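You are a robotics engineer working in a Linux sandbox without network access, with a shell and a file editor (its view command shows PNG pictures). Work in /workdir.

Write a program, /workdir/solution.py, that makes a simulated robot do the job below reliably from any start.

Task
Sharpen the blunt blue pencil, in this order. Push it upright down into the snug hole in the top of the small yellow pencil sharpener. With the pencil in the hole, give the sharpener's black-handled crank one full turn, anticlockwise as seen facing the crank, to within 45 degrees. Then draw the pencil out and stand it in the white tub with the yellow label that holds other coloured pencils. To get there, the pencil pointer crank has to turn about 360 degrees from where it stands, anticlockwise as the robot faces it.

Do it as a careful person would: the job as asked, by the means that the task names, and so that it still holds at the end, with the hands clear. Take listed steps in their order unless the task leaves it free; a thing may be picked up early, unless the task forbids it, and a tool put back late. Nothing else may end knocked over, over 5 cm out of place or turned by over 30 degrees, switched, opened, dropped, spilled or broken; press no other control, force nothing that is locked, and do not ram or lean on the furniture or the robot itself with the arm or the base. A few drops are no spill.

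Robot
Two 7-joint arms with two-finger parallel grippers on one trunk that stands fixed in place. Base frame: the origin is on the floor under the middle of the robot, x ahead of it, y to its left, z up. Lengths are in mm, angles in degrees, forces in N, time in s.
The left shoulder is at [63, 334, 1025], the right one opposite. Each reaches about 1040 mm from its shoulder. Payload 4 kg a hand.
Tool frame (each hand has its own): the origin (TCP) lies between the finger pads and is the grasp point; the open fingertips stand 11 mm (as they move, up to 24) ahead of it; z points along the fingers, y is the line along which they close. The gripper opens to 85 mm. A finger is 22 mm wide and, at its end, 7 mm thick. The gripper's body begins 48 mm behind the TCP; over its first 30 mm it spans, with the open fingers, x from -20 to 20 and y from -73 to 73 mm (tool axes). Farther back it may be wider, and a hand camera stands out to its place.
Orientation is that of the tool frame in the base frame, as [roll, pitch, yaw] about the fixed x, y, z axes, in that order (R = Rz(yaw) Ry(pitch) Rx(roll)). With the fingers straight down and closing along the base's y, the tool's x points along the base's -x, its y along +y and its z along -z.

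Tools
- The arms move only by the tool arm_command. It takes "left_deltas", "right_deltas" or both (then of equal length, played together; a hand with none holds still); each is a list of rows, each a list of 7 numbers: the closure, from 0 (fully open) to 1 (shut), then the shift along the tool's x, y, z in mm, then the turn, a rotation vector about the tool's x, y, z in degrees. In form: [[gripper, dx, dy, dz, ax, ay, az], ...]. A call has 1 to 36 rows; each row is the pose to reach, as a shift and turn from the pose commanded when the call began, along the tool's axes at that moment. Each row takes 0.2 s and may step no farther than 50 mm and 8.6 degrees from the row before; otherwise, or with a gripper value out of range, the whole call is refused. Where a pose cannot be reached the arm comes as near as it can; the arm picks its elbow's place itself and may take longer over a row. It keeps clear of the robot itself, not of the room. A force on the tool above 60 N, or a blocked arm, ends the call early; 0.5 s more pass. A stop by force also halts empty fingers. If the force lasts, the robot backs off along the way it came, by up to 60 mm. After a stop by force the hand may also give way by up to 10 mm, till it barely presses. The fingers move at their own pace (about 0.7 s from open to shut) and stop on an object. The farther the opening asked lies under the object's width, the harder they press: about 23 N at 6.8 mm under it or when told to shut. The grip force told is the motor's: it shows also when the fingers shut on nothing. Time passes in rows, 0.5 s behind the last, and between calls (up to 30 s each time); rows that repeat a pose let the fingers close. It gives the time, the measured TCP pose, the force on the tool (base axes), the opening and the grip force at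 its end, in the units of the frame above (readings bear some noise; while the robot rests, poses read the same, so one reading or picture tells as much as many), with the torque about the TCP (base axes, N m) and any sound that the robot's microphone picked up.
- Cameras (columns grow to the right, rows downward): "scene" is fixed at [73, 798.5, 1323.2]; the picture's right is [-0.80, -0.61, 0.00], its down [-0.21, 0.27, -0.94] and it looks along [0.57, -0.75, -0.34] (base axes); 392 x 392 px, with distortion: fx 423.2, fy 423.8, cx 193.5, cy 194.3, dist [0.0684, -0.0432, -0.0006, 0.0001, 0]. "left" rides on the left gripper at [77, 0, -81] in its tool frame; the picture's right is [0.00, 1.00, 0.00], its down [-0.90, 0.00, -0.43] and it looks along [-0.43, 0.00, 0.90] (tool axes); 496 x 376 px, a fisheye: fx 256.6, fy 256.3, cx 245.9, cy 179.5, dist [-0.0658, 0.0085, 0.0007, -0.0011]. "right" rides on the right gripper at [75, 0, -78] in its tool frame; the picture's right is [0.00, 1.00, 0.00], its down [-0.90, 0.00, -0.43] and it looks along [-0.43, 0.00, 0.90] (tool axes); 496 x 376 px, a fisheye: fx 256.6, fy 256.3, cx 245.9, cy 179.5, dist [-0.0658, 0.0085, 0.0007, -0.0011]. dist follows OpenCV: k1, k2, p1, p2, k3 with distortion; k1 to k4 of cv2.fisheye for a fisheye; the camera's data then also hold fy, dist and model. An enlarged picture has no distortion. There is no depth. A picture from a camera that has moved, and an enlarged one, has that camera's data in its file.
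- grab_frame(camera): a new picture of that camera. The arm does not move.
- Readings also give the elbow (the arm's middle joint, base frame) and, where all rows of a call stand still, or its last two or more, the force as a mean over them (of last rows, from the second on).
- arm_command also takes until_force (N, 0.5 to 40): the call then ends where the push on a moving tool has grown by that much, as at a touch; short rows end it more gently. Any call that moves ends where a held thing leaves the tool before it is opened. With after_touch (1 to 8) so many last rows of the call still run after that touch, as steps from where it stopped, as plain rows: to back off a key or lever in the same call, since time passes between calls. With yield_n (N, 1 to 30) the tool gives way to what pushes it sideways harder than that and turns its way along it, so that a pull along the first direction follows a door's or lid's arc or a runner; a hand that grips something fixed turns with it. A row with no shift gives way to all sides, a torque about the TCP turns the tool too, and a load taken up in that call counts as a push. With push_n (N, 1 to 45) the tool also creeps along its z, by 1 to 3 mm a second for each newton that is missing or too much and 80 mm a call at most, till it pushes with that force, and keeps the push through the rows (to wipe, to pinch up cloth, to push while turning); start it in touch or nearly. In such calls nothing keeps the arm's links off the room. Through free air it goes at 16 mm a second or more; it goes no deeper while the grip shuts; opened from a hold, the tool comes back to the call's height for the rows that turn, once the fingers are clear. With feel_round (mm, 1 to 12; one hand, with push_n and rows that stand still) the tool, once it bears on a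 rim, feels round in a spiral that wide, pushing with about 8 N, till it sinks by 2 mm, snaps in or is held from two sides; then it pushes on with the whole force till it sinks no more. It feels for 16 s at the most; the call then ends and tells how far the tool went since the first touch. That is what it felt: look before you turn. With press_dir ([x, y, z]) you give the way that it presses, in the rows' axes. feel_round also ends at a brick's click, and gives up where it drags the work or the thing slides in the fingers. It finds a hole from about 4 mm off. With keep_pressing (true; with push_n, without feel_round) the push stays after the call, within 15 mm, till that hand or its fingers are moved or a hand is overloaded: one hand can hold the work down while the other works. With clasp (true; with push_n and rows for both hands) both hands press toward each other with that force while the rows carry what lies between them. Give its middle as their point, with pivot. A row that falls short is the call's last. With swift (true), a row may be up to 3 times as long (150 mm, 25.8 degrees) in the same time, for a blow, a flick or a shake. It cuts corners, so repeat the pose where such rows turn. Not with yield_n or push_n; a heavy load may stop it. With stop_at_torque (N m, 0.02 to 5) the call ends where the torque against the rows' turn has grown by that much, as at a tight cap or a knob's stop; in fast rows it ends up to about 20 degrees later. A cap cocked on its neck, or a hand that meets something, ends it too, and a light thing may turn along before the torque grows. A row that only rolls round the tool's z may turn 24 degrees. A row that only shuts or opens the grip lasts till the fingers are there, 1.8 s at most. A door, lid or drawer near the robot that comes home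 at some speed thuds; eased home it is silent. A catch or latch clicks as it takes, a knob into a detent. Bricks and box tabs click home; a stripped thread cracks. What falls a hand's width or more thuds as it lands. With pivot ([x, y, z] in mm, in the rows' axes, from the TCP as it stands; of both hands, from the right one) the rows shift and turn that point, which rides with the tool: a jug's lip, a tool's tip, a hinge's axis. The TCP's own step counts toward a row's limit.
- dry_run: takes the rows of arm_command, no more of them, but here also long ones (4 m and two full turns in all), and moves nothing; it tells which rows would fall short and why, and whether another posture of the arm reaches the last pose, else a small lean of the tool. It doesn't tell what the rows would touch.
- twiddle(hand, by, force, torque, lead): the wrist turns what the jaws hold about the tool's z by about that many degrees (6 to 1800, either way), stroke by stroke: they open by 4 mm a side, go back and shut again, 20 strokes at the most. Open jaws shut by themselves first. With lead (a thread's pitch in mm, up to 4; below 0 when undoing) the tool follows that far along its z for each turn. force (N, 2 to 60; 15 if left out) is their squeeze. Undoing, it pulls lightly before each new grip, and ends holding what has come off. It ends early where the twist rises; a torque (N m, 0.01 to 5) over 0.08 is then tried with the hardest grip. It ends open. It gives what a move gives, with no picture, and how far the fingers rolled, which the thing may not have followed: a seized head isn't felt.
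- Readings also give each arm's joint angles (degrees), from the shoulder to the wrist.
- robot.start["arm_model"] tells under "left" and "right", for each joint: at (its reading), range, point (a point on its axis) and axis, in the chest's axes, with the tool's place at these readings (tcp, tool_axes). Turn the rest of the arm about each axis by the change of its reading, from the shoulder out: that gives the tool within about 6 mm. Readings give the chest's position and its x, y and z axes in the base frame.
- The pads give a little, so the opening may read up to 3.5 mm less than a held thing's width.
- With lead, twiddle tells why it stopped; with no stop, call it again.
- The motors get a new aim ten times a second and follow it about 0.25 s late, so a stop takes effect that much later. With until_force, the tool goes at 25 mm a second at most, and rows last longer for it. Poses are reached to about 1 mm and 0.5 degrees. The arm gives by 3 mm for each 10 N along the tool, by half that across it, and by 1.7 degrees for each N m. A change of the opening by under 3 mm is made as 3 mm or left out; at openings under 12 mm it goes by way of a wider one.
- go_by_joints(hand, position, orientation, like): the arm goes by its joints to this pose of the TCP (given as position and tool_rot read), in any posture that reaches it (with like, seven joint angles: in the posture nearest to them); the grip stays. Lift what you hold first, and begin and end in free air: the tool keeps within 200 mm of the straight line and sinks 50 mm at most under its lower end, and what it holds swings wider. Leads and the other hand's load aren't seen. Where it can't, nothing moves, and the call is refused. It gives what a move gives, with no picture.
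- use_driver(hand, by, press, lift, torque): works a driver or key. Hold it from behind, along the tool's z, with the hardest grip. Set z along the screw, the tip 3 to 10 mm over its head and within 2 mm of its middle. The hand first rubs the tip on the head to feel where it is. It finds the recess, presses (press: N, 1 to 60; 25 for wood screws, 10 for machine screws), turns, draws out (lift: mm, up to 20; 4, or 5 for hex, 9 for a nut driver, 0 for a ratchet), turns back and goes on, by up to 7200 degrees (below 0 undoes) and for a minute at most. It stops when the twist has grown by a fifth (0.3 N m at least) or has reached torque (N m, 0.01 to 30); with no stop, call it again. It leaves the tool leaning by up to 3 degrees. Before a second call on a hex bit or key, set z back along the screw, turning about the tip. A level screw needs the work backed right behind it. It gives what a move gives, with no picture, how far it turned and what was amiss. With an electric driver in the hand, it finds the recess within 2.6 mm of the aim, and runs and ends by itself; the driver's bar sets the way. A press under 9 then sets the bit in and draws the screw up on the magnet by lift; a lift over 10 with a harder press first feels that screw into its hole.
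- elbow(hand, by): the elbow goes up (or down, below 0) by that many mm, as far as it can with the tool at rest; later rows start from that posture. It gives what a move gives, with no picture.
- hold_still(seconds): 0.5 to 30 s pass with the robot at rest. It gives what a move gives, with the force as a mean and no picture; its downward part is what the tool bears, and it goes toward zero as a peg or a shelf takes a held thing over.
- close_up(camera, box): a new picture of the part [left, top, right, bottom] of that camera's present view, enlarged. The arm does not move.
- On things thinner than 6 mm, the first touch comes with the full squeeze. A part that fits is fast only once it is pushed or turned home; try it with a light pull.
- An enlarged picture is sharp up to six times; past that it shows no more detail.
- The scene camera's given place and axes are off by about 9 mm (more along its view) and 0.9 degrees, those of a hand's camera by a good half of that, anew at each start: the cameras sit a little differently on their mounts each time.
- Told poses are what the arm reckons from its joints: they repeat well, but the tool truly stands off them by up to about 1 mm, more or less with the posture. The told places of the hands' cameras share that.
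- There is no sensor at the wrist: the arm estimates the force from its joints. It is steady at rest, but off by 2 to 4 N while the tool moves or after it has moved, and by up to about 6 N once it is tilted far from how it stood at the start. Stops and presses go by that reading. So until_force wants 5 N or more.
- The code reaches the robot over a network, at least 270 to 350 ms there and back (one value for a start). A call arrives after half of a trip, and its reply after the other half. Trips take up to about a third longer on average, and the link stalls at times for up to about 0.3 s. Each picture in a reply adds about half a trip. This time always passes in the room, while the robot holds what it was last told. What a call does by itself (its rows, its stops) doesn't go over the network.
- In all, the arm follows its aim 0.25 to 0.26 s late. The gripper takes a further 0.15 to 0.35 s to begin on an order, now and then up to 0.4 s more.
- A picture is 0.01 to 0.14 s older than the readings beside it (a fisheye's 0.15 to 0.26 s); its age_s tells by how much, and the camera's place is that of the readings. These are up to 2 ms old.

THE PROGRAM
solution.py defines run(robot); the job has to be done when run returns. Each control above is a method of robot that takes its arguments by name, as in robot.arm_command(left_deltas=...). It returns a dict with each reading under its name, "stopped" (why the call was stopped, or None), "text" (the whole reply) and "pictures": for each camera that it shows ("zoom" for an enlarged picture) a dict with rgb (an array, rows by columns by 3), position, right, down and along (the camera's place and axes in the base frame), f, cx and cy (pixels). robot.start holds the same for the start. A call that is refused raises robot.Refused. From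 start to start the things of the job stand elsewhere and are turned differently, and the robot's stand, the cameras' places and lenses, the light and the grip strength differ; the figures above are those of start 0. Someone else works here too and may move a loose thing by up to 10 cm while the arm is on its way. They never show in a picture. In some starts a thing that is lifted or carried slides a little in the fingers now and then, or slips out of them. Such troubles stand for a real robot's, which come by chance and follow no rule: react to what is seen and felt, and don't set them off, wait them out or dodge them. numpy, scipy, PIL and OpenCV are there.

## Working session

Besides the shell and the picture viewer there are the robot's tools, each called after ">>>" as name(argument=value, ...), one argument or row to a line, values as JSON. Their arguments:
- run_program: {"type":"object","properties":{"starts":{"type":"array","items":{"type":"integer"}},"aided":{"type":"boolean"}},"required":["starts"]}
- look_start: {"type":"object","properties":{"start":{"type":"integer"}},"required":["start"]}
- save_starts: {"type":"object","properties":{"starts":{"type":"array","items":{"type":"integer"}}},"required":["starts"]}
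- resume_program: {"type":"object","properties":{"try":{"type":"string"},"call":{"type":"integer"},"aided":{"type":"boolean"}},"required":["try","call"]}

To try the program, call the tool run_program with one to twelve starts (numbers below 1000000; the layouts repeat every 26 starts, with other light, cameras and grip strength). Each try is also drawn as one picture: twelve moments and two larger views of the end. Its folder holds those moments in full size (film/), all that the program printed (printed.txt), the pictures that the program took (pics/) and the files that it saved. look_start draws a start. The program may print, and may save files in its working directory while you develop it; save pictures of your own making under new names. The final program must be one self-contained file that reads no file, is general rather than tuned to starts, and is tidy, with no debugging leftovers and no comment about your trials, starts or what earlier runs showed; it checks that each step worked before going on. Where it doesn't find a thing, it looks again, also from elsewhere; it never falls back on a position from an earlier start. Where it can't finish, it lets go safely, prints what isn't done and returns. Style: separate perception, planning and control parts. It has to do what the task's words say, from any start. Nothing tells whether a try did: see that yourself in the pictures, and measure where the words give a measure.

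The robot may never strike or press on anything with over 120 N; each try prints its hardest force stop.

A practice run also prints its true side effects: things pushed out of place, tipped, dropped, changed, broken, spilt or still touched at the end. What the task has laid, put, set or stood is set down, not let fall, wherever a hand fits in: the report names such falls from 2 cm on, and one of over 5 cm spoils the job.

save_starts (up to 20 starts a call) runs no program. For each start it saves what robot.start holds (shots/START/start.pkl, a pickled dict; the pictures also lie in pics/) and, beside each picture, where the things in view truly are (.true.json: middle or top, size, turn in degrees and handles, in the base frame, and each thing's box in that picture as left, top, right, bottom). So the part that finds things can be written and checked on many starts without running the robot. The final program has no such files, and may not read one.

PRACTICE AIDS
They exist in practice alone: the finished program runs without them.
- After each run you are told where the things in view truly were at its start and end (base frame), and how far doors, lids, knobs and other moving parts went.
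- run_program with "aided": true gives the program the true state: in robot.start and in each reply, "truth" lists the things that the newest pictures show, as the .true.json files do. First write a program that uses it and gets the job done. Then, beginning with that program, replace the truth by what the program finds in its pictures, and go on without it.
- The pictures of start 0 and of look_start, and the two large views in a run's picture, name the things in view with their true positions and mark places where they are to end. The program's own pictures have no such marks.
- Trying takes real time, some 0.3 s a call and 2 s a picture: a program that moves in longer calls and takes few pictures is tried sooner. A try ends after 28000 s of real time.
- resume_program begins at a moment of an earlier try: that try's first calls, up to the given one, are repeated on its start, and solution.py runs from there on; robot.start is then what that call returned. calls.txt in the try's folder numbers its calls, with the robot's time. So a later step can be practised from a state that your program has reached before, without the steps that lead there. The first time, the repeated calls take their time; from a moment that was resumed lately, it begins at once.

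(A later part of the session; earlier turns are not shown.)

>>> run_program(
  starts=[104,105,106,107,108,109,110,111,112,113,114,115],
)

```text
start 104: the program ran to its end; ended at 325 s after 171 calls; force stops 0; side effects: none; picture: runs/026_start104/film.png
truly, at the start (base frame, mm): blunt pencil middle [750.0, 335.0, 783.0], turned 180.0 degrees; pencil pointer hole top [670.0, 0.0, 865.0], turned 180.0 degrees; pencil pointer crank middle [598.0, 0.0, 887.0], turned to 0.0 degrees (shut 0.0, open 360.0); colored pencil middle [600.0, -95.0, 863.0], turned -134.0 degrees; colored pencil middle [618.0, -84.0, 861.0], turned -164.0 degrees; colored pencil middle [620.0, -166.0, 868.0], turned -14.0 degrees
truly, at the end (base frame, mm): blunt pencil middle [595.0, -138.0, 865.0], turned 122.0 degrees; pencil pointer hole top [670.0, 0.0, 865.0], turned 180.0 degrees; pencil pointer crank middle [598.0, -3.0, 887.0], turned to 354.8 degrees (shut 0.0, open 360.0); table pencils top [629.0, -125.0, 784.0], turned 166.0 degrees; colored pencil middle [619.0, -167.0, 868.0], turned -14.0 degrees; colored pencil middle [599.0, -96.0, 863.0], turned -134.0 degrees; pencil tub middle [629.0, -125.0, 838.0], turned 166.0 degrees; colored pencil middle [618.0, -85.0, 861.0], turned -164.0 degrees; colored pencil middle [658.0, -94.0, 863.0], turned 136.0 degrees
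truly, parts that move: pencil pointer crank turns from 0 (shut) to 360 (open) degrees: 0 at the start, -5 to 354.8 on the way, 354.8 at the end; eyelet press lever turns from 0 (shut) to 65 (open) degrees: -0 at the start, -0 to -0 on the way, -0 at the end; eyelet press ram slides from 0 (shut) to 20 (open) mm: -0 at the start, -0 to -0 on the way, -0 at the end; seal embosser lever turns from 0 (shut) to 65 (open) degrees: -0 at the start, -0 to -0 on the way, -0 at the end
The pencil is sharpened and stands in the tub.

start 105: the program ran to its end; ended at 325 s after 173 calls; force stops 0; side effects: none; picture: runs/026_start105/film.png
truly, at the start (base frame, mm): blunt pencil middle [700.0, 335.0, 783.0], turned 180.0 degrees; pencil pointer hole top [620.0, 0.0, 865.0], turned 180.0 degrees; pencil pointer crank middle [548.0, 0.0, 887.0], turned to 0.0 degrees (shut 0.0, open 360.0); table pencils top [583.0, -476.0, 784.0], turned -6.0 degrees
truly, at the end (base frame, mm): blunt pencil middle [552.0, -459.0, 865.0], turned 76.0 degrees; pencil pointer hole top [620.0, 0.0, 865.0], turned 180.0 degrees; pencil pointer crank middle [548.0, -2.0, 887.0], turned to 357.4 degrees (shut 0.0, open 360.0); table pencils top [584.0, -477.0, 784.0], turned -6.0 degrees; colored pencil middle [588.0, -434.0, 868.0], turned 174.0 degrees; colored pencil middle [559.0, -510.0, 863.0], turned -36.0 degrees; colored pencil middle [618.0, -501.0, 863.0], turned 54.0 degrees; colored pencil middle [601.0, -515.0, 861.0], turned 24.0 degrees; pencil tub middle [584.0, -477.0, 838.0], turned -6.0 degrees
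truly, parts that move: pencil pointer crank turns from 0 (shut) to 360 (open) degrees: 0 at the start, -2.3 to 357.4 on the way, 357.4 at the end; eyelet press lever turns from 0 (shut) to 65 (open) degrees: -0 at the start, -0 to -0 on the way, -0 at the end; eyelet press ram slides from 0 (shut) to 20 (open) mm: -0 at the start, -0 to -0 on the way, -0 at the end; seal embosser lever turns from 0 (shut) to 65 (open) degrees: -0 at the start, -0 to -0 on the way, -0 at the end
The pencil is sharpened and stands in the tub.

start 106: the program ran to its end; ended at 524 s after 297 calls; force stops 0; side effects: none; picture: runs/026_start106/film.png
truly, at the start (base frame, mm): blunt pencil middle [750.0, 335.0, 783.0], turned -180.0 degrees; pencil pointer hole top [670.0, 0.0, 865.0], turned -180.0 degrees; pencil pointer crank middle [598.0, 0.0, 887.0], turned to 0.0 degrees (shut 0.0, open 360.0); table pencils top [615.0, -466.0, 784.0], turned 15.0 degrees; colored pencil middle [604.0, -424.0, 868.0], turned -165.0 degrees
truly, at the end (base frame, mm): blunt pencil middle [579.0, -468.0, 865.0], turned 24.0 degrees; pencil pointer hole top [670.0, 0.0, 865.0], turned -180.0 degrees; pencil pointer crank middle [598.0, 0.0, 887.0], turned to 359.7 degrees (shut 0.0, open 360.0); table pencils top [615.0, -466.0, 784.0], turned 15.0 degrees; colored pencil middle [604.0, -424.0, 868.0], turned -165.0 degrees; colored pencil middle [604.0, -506.0, 863.0], turned -15.0 degrees; colored pencil middle [656.0, -477.0, 863.0], turned 75.0 degrees; colored pencil middle [644.0, -495.0, 861.0], turned 45.0 degrees; pencil tub middle [615.0, -466.0, 838.0], turned 15.0 degrees
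truly, parts that move: pencil pointer crank turns from 0 (shut) to 360 (open) degrees: 0 at the start, 0 to 359.7 on the way, 359.7 at the end; eyelet press lever turns from 0 (shut) to 65 (open) degrees: -0 at the start, -0 to -0 on the way, -0 at the end; eyelet press ram slides from 0 (shut) to 20 (open) mm: -0 at the start, -0 to -0 on the way, -0 at the end; seal embosser lever turns from 0 (shut) to 65 (open) degrees: -0 at the start, -0 to -0 on the way, -0 at the end
Trouble: the pencil slipped out of the fingers
Trouble: the pencil slipped out of the fingers
The pencil is sharpened and stands in the tub.

start 107: the program ran to its end; ended at 502 s after 276 calls; force stops 0; side effects: none; picture: runs/026_start107/film.png
truly, at the start (base frame, mm): blunt pencil middle [750.0, 385.0, 783.0], turned 180.0 degrees; pencil pointer hole top [670.0, 50.0, 865.0], turned 180.0 degrees; pencil pointer crank middle [598.0, 50.0, 887.0], turned to 0.0 degrees (shut 0.0, open 360.0); table pencils top [646.0, -446.0, 784.0], turned 90.0 degrees; colored pencil middle [603.0, -446.0, 868.0], turned -90.0 degrees; colored pencil middle [667.0, -410.0, 863.0], turned 150.0 degrees; colored pencil middle [682.0, -425.0, 861.0], turned 120.0 degrees
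truly, at the end (base frame, mm): blunt pencil middle [628.0, -479.0, 865.0], turned 168.0 degrees; pencil pointer hole top [670.0, 50.0, 865.0], turned 180.0 degrees; pencil pointer crank middle [598.0, 49.0, 887.0], turned to 358.1 degrees (shut 0.0, open 360.0); table pencils top [646.0, -446.0, 784.0], turned 90.0 degrees; colored pencil middle [603.0, -446.0, 868.0], turned -90.0 degrees; colored pencil middle [667.0, -409.0, 863.0], turned 150.0 degrees; colored pencil middle [682.0, -425.0, 861.0], turned 120.0 degrees; colored pencil middle [683.0, -467.0, 863.0], turned 60.0 degrees; pencil tub middle [646.0, -446.0, 838.0], turned 90.0 degrees
truly, parts that move: pencil pointer crank turns from 0 (shut) to 360 (open) degrees: 0 at the start, -2.6 to 358.1 on the way, 358.1 at the end; eyelet press lever turns from 0 (shut) to 65 (open) degrees: -0 at the start, -0 to -0 on the way, -0 at the end; eyelet press ram slides from 0 (shut) to 20 (open) mm: -0 at the start, -0 to -0 on the way, -0 at the end; seal embosser lever turns from 0 (shut) to 65 (open) degrees: -0 at the start, -0 to -0 on the way, -0 at the end
Trouble: the pencil slipped out of the fingers
The pencil is sharpened and stands in the tub.

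start 108: the program ran to its end; ended at 326 s after 170 calls; force stops 0; side effects: none; picture: runs/026_start108/film.png
truly, at the start (base frame, mm): blunt pencil middle [750.0, 335.0, 783.0], turned 180.0 degrees; pencil pointer hole top [670.0, 0.0, 865.0], turned 180.0 degrees; pencil pointer crank middle [598.0, 0.0, 887.0], turned to 0.0 degrees (shut 0.0, open 360.0); table pencils top [698.0, -492.0, 784.0], turned -101.0 degrees
truly, at the end (base frame, mm): blunt pencil middle [703.0, -457.0, 864.0], turned -14.0 degrees; pencil pointer hole top [670.0, 0.0, 865.0], turned 180.0 degrees; pencil pointer crank middle [598.0, 0.0, 887.0], turned to 360.4 degrees (shut 0.0, open 360.0); table pencils top [697.0, -493.0, 784.0], turned -101.0 degrees; colored pencil middle [665.0, -466.0, 863.0], turned -131.0 degrees; colored pencil middle [658.0, -507.0, 861.0], turned -71.0 degrees; colored pencil middle [669.0, -525.0, 863.0], turned -41.0 degrees; colored pencil middle [739.0, -501.0, 868.0], turned 79.0 degrees; pencil tub middle [697.0, -493.0, 838.0], turned -101.0 degrees
truly, parts that move: pencil pointer crank turns from 0 (shut) to 360 (open) degrees: 0 at the start, 0 to 360.4 on the way, 360.4 at the end; eyelet press lever turns from 0 (shut) to 65 (open) degrees: -0 at the start, -0 to -0 on the way, -0 at the end; eyelet press ram slides from 0 (shut) to 20 (open) mm: -0 at the start, -0 to -0 on the way, -0 at the end; seal embosser lever turns from 0 (shut) to 65 (open) degrees: -0 at the start, -0 to -0 on the way, -0 at the end
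The pencil is sharpened and stands in the tub.

start 109: the program ran to its end; ended at 314 s after 167 calls; force stops 0; side effects: none; picture: runs/026_start109/film.png
truly, at the start (base frame, mm): blunt pencil middle [750.0, 285.0, 783.0], turned 180.0 degrees; pencil pointer hole top [670.0, -50.0, 865.0], turned 180.0 degrees; pencil pointer crank middle [598.0, -50.0, 887.0], turned to 0.0 degrees (shut 0.0, open 360.0); table pencils top [661.0, -415.0, 784.0], turned 56.0 degrees; colored pencil middle [625.0, -391.0, 868.0], turned -124.0 degrees; colored pencil middle [699.0, -397.0, 863.0], turned 116.0 degrees; pencil tub middle [661.0, -415.0, 838.0], turned 56.0 degrees; colored pencil middle [702.0, -418.0, 861.0], turned 86.0 degrees; colored pencil middle [679.0, -453.0, 863.0], turned 26.0 degrees
truly, at the end (base frame, mm): blunt pencil middle [635.0, -444.0, 865.0], turned -30.0 degrees; pencil pointer hole top [670.0, -50.0, 865.0], turned 180.0 degrees; pencil pointer crank middle [598.0, -52.0, 887.0], turned to 356.5 degrees (shut 0.0, open 360.0); table pencils top [660.0, -416.0, 784.0], turned 56.0 degrees; colored pencil middle [624.0, -392.0, 868.0], turned -124.0 degrees; colored pencil middle [678.0, -454.0, 863.0], turned 26.0 degrees; colored pencil middle [698.0, -398.0, 863.0], turned 116.0 degrees; colored pencil middle [701.0, -419.0, 861.0], turned 86.0 degrees; pencil tub middle [660.0, -416.0, 838.0], turned 56.0 degrees
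truly, parts that move: pencil pointer crank turns from 0 (shut) to 360 (open) degrees: 0 at the start, -3.5 to 356.5 on the way, 356.5 at the end; eyelet press lever turns from 0 (shut) to 65 (open) degrees: -0 at the start, -0 to -0 on the way, -0 at the end; eyelet press ram slides from 0 (shut) to 20 (open) mm: -0 at the start, -0 to -0 on the way, -0 at the end; seal embosser lever turns from 0 (shut) to 65 (open) degrees: -0 at the start, -0 to -0 on the way, -0 at the end
The pencil is sharpened and stands in the tub.

start 110: the program ran to its end; ended at 357 s after 195 calls; force stops 0; side effects: none; picture: runs/026_start110/film.png
truly, at the start (base frame, mm): blunt pencil middle [750.0, 335.0, 783.0], turned 180.0 degrees; pencil pointer hole top [670.0, 0.0, 865.0], turned 180.0 degrees; pencil pointer crank middle [598.0, 0.0, 887.0], turned to 0.0 degrees (shut 0.0, open 360.0); table pencils top [687.0, -289.0, 784.0], turned 82.0 degrees
truly, at the end (base frame, mm): blunt pencil middle [671.0, -320.0, 865.0], turned 0.0 degrees; pencil pointer hole top [670.0, 0.0, 865.0], turned 180.0 degrees; pencil pointer crank middle [598.0, -2.0, 887.0], turned to 357.6 degrees (shut 0.0, open 360.0); table pencils top [686.0, -289.0, 784.0], turned 81.0 degrees; colored pencil middle [643.0, -282.0, 868.0], turned -99.0 degrees; colored pencil middle [718.0, -315.0, 863.0], turned 51.0 degrees; colored pencil middle [712.0, -256.0, 863.0], turned 141.0 degrees; colored pencil middle [724.0, -274.0, 861.0], turned 111.0 degrees; pencil tub middle [686.0, -289.0, 838.0], turned 81.0 degrees
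truly, parts that move: pencil pointer crank turns from 0 (shut) to 360 (open) degrees: 0 at the start, -2.5 to 357.6 on the way, 357.6 at the end; eyelet press lever turns from 0 (shut) to 65 (open) degrees: -0 at the start, -0 to -0 on the way, -0 at the end; eyelet press ram slides from 0 (shut) to 20 (open) mm: -0 at the start, -0 to -0 on the way, -0 at the end; seal embosser lever turns from 0 (shut) to 65 (open) degrees: -0 at the start, -0 to -0 on the way, -0 at the end
The pencil is sharpened and stands in the tub.

start 111: the program ran to its end; ended at 379 s after 206 calls; force stops 0; side effects: none; picture: runs/026_start111/film.png
truly, at the start (base frame, mm): blunt pencil middle [700.0, 385.0, 783.0], turned 180.0 degrees; pencil pointer hole top [620.0, 50.0, 865.0], turned 180.0 degrees; pencil pointer crank middle [548.0, 50.0, 887.0], turned to 0.0 degrees (shut 0.0, open 360.0); colored pencil middle [575.0, -97.0, 868.0], turned -129.0 degrees; colored pencil middle [624.0, -163.0, 863.0], turned 21.0 degrees; colored pencil middle [648.0, -109.0, 863.0], turned 111.0 degrees; pencil tub middle [609.0, -124.0, 838.0], turned 51.0 degrees; colored pencil middle [650.0, -131.0, 861.0], turned 81.0 degrees
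truly, at the end (base frame, mm): blunt pencil middle [578.0, -142.0, 865.0], turned -64.0 degrees; pencil pointer hole top [620.0, 50.0, 865.0], turned 180.0 degrees; pencil pointer crank middle [548.0, 49.0, 887.0], turned to 358.4 degrees (shut 0.0, open 360.0); table pencils top [609.0, -124.0, 784.0], turned 53.0 degrees; colored pencil middle [626.0, -162.0, 863.0], turned 23.0 degrees; colored pencil middle [575.0, -98.0, 868.0], turned -127.0 degrees; colored pencil middle [651.0, -129.0, 861.0], turned 83.0 degrees; colored pencil middle [648.0, -108.0, 863.0], turned 113.0 degrees; pencil tub middle [609.0, -124.0, 838.0], turned 53.0 degrees
truly, parts that move: pencil pointer crank turns from 0 (shut) to 360 (open) degrees: 0 at the start, -1 to 358.4 on the way, 358.4 at the end; eyelet press lever turns from 0 (shut) to 65 (open) degrees: -0 at the start, -0 to -0 on the way, -0 at the end; eyelet press ram slides from 0 (shut) to 20 (open) mm: -0 at the start, -0 to -0 on the way, -0 at the end; seal embosser lever turns from 0 (shut) to 65 (open) degrees: -0 at the start, -0 to -0 on the way, -0 at the end
Trouble: the pencil slipped out of the fingers
The pencil is sharpened and stands in the tub.

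start 112: the program ran to its end; ended at 325 s after 169 calls; force stops 0; side effects: none; picture: runs/026_start112/film.png
truly, at the start (base frame, mm): blunt pencil middle [700.0, 335.0, 783.0], turned -180.0 degrees; pencil pointer hole top [620.0, 0.0, 865.0], turned -180.0 degrees; pencil pointer crank middle [548.0, 0.0, 887.0], turned to 0.0 degrees (shut 0.0, open 360.0); colored pencil middle [536.0, -305.0, 863.0], turned -60.0 degrees; colored pencil middle [593.0, -247.0, 868.0], turned 150.0 degrees; colored pencil middle [572.0, -325.0, 861.0], turned 0.0 degrees; colored pencil middle [593.0, -320.0, 863.0], turned 30.0 degrees; pencil tub middle [572.0, -284.0, 838.0], turned -30.0 degrees; eyelet press lever middle [824.0, -61.0, 1026.0], turned to -0.0 degrees (shut 0.0, open 65.0)
truly, at the end (base frame, mm): blunt pencil middle [550.0, -255.0, 865.0], turned 30.0 degrees; pencil pointer hole top [620.0, 0.0, 865.0], turned -180.0 degrees; pencil pointer crank middle [548.0, 0.0, 887.0], turned to 360.4 degrees (shut 0.0, open 360.0); table pencils top [572.0, -285.0, 784.0], turned -30.0 degrees; colored pencil middle [535.0, -306.0, 863.0], turned -60.0 degrees; colored pencil middle [572.0, -326.0, 861.0], turned 0.0 degrees; colored pencil middle [592.0, -321.0, 863.0], turned 30.0 degrees; colored pencil middle [593.0, -247.0, 868.0], turned 150.0 degrees; pencil tub middle [572.0, -285.0, 838.0], turned -30.0 degrees
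truly, parts that move: pencil pointer crank turns from 0 (shut) to 360 (open) degrees: 0 at the start, -0.5 to 360.4 on the way, 360.4 at the end; eyelet press lever turns from 0 (shut) to 65 (open) degrees: -0 at the start, -0 to -0 on the way, -0 at the end; eyelet press ram slides from 0 (shut) to 20 (open) mm: -0 at the start, -0 to -0 on the way, -0 at the end; seal embosser lever turns from 0 (shut) to 65 (open) degrees: -0 at the start, -0 to -0 on the way, -0 at the end
The pencil is sharpened and stands in the tub.

start 113: the program ran to its end; ended at 330 s after 181 calls; force stops 0; side effects: none; picture: runs/026_start113/film.png
truly, at the start (base frame, mm): blunt pencil middle [700.0, 335.0, 783.0], turned 180.0 degrees; pencil pointer hole top [620.0, 0.0, 865.0], turned 180.0 degrees; pencil pointer crank middle [548.0, 0.0, 887.0], turned to 0.0 degrees (shut 0.0, open 360.0); table pencils top [535.0, -297.0, 784.0], turned 6.0 degrees; colored pencil middle [530.0, -254.0, 868.0], turned -174.0 degrees; colored pencil middle [518.0, -335.0, 863.0], turned -24.0 degrees; colored pencil middle [573.0, -314.0, 863.0], turned 66.0 degrees; colored pencil middle [559.0, -331.0, 861.0], turned 36.0 degrees; pencil tub middle [535.0, -297.0, 838.0], turned 6.0 degrees; eyelet press lever middle [824.0, -61.0, 1026.0], turned to -0.0 degrees (shut 0.0, open 65.0)
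truly, at the end (base frame, mm): blunt pencil middle [500.0, -300.0, 865.0], turned 75.0 degrees; pencil pointer hole top [620.0, 0.0, 865.0], turned 180.0 degrees; pencil pointer crank middle [548.0, -2.0, 887.0], turned to 357.1 degrees (shut 0.0, open 360.0); table pencils top [536.0, -297.0, 784.0], turned 6.0 degrees; colored pencil middle [519.0, -335.0, 863.0], turned -24.0 degrees; colored pencil middle [561.0, -331.0, 861.0], turned 36.0 degrees; colored pencil middle [575.0, -314.0, 863.0], turned 66.0 degrees; colored pencil middle [532.0, -254.0, 868.0], turned -174.0 degrees; pencil tub middle [536.0, -297.0, 838.0], turned 6.0 degrees
truly, parts that move: pencil pointer crank turns from 0 (shut) to 360 (open) degrees: 0 at the start, -3.1 to 357.1 on the way, 357.1 at the end; eyelet press lever turns from 0 (shut) to 65 (open) degrees: -0 at the start, -0 to -0 on the way, -0 at the end; eyelet press ram slides from 0 (shut) to 20 (open) mm: -0 at the start, -0 to -0 on the way, -0 at the end; seal embosser lever turns from 0 (shut) to 65 (open) degrees: -0 at the start, -0 to -0 on the way, -0 at the end
Trouble: the pencil slipped out of the fingers
The pencil is sharpened and stands in the tub.

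start 114: the program ran to its end; ended at 316 s after 171 calls; force stops 0; side effects: none; picture: runs/026_start114/film.png
truly, at the start (base frame, mm): blunt pencil middle [750.0, 285.0, 783.0], turned 180.0 degrees; pencil pointer hole top [670.0, -50.0, 865.0], turned 180.0 degrees; pencil pointer crank middle [598.0, -50.0, 887.0], turned to 0.0 degrees (shut 0.0, open 360.0); colored pencil middle [557.0, -262.0, 863.0], turned -118.0 degrees; colored pencil middle [559.0, -304.0, 861.0], turned -58.0 degrees; colored pencil middle [575.0, -318.0, 863.0], turned -28.0 degrees
truly, at the end (base frame, mm): blunt pencil middle [587.0, -246.0, 865.0], turned 7.0 degrees; pencil pointer hole top [670.0, -50.0, 865.0], turned 180.0 degrees; pencil pointer crank middle [598.0, -51.0, 887.0], turned to 359.3 degrees (shut 0.0, open 360.0); table pencils top [594.0, -282.0, 784.0], turned -88.0 degrees; colored pencil middle [575.0, -319.0, 863.0], turned -28.0 degrees; colored pencil middle [559.0, -304.0, 861.0], turned -58.0 degrees; colored pencil middle [557.0, -263.0, 863.0], turned -118.0 degrees; colored pencil middle [637.0, -280.0, 868.0], turned 92.0 degrees; pencil tub middle [594.0, -282.0, 838.0], turned -88.0 degrees
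truly, parts that move: pencil pointer crank turns from 0 (shut) to 360 (open) degrees: 0 at the start, -1.1 to 359.3 on the way, 359.3 at the end; eyelet press lever turns from 0 (shut) to 65 (open) degrees: -0 at the start, -0 to -0 on the way, -0 at the end; eyelet press ram slides from 0 (shut) to 20 (open) mm: -0 at the start, -0 to -0 on the way, -0 at the end; seal embosser lever turns from 0 (shut) to 65 (open) degrees: -0 at the start, -0 to -0 on the way, -0 at the end
The pencil is sharpened and stands in the tub.

start 115: the program ran to its end; ended at 323 s after 166 calls; force stops 0; side effects: none; picture: runs/026_start115/film.png
truly, at the start (base frame, mm): blunt pencil middle [750.0, 335.0, 783.0], turned 180.0 degrees; pencil pointer hole top [670.0, 0.0, 865.0], turned 180.0 degrees; pencil pointer crank middle [598.0, 0.0, 887.0], turned to 0.0 degrees (shut 0.0, open 360.0); table pencils top [600.0, -476.0, 784.0], turned 128.0 degrees; colored pencil middle [594.0, -435.0, 863.0], turned -172.0 degrees; colored pencil middle [615.0, -438.0, 861.0], turned 158.0 degrees
truly, at the end (base frame, mm): blunt pencil middle [567.0, -462.0, 865.0], turned 57.0 degrees; pencil pointer hole top [670.0, 0.0, 865.0], turned 180.0 degrees; pencil pointer crank middle [598.0, 0.0, 887.0], turned to 359.6 degrees (shut 0.0, open 360.0); table pencils top [601.0, -477.0, 784.0], turned 128.0 degrees; colored pencil middle [594.0, -435.0, 863.0], turned -172.0 degrees; colored pencil middle [616.0, -438.0, 861.0], turned 158.0 degrees; colored pencil middle [567.0, -503.0, 868.0], turned -52.0 degrees; colored pencil middle [642.0, -471.0, 863.0], turned 98.0 degrees; pencil tub middle [601.0, -477.0, 838.0], turned 128.0 degrees
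truly, parts that move: pencil pointer crank turns from 0 (shut) to 360 (open) degrees: 0 at the start, -1.2 to 359.6 on the way, 359.6 at the end; eyelet press lever turns from 0 (shut) to 65 (open) degrees: -0 at the start, -0 to -0 on the way, -0 at the end; eyelet press ram slides from 0 (shut) to 20 (open) mm: -0 at the start, -0 to -0 on the way, -0 at the end; seal embosser lever turns from 0 (shut) to 65 (open) degrees: -0 at the start, -0 to -0 on the way, -0 at the end
The pencil is sharpened and stands in the tub.
```

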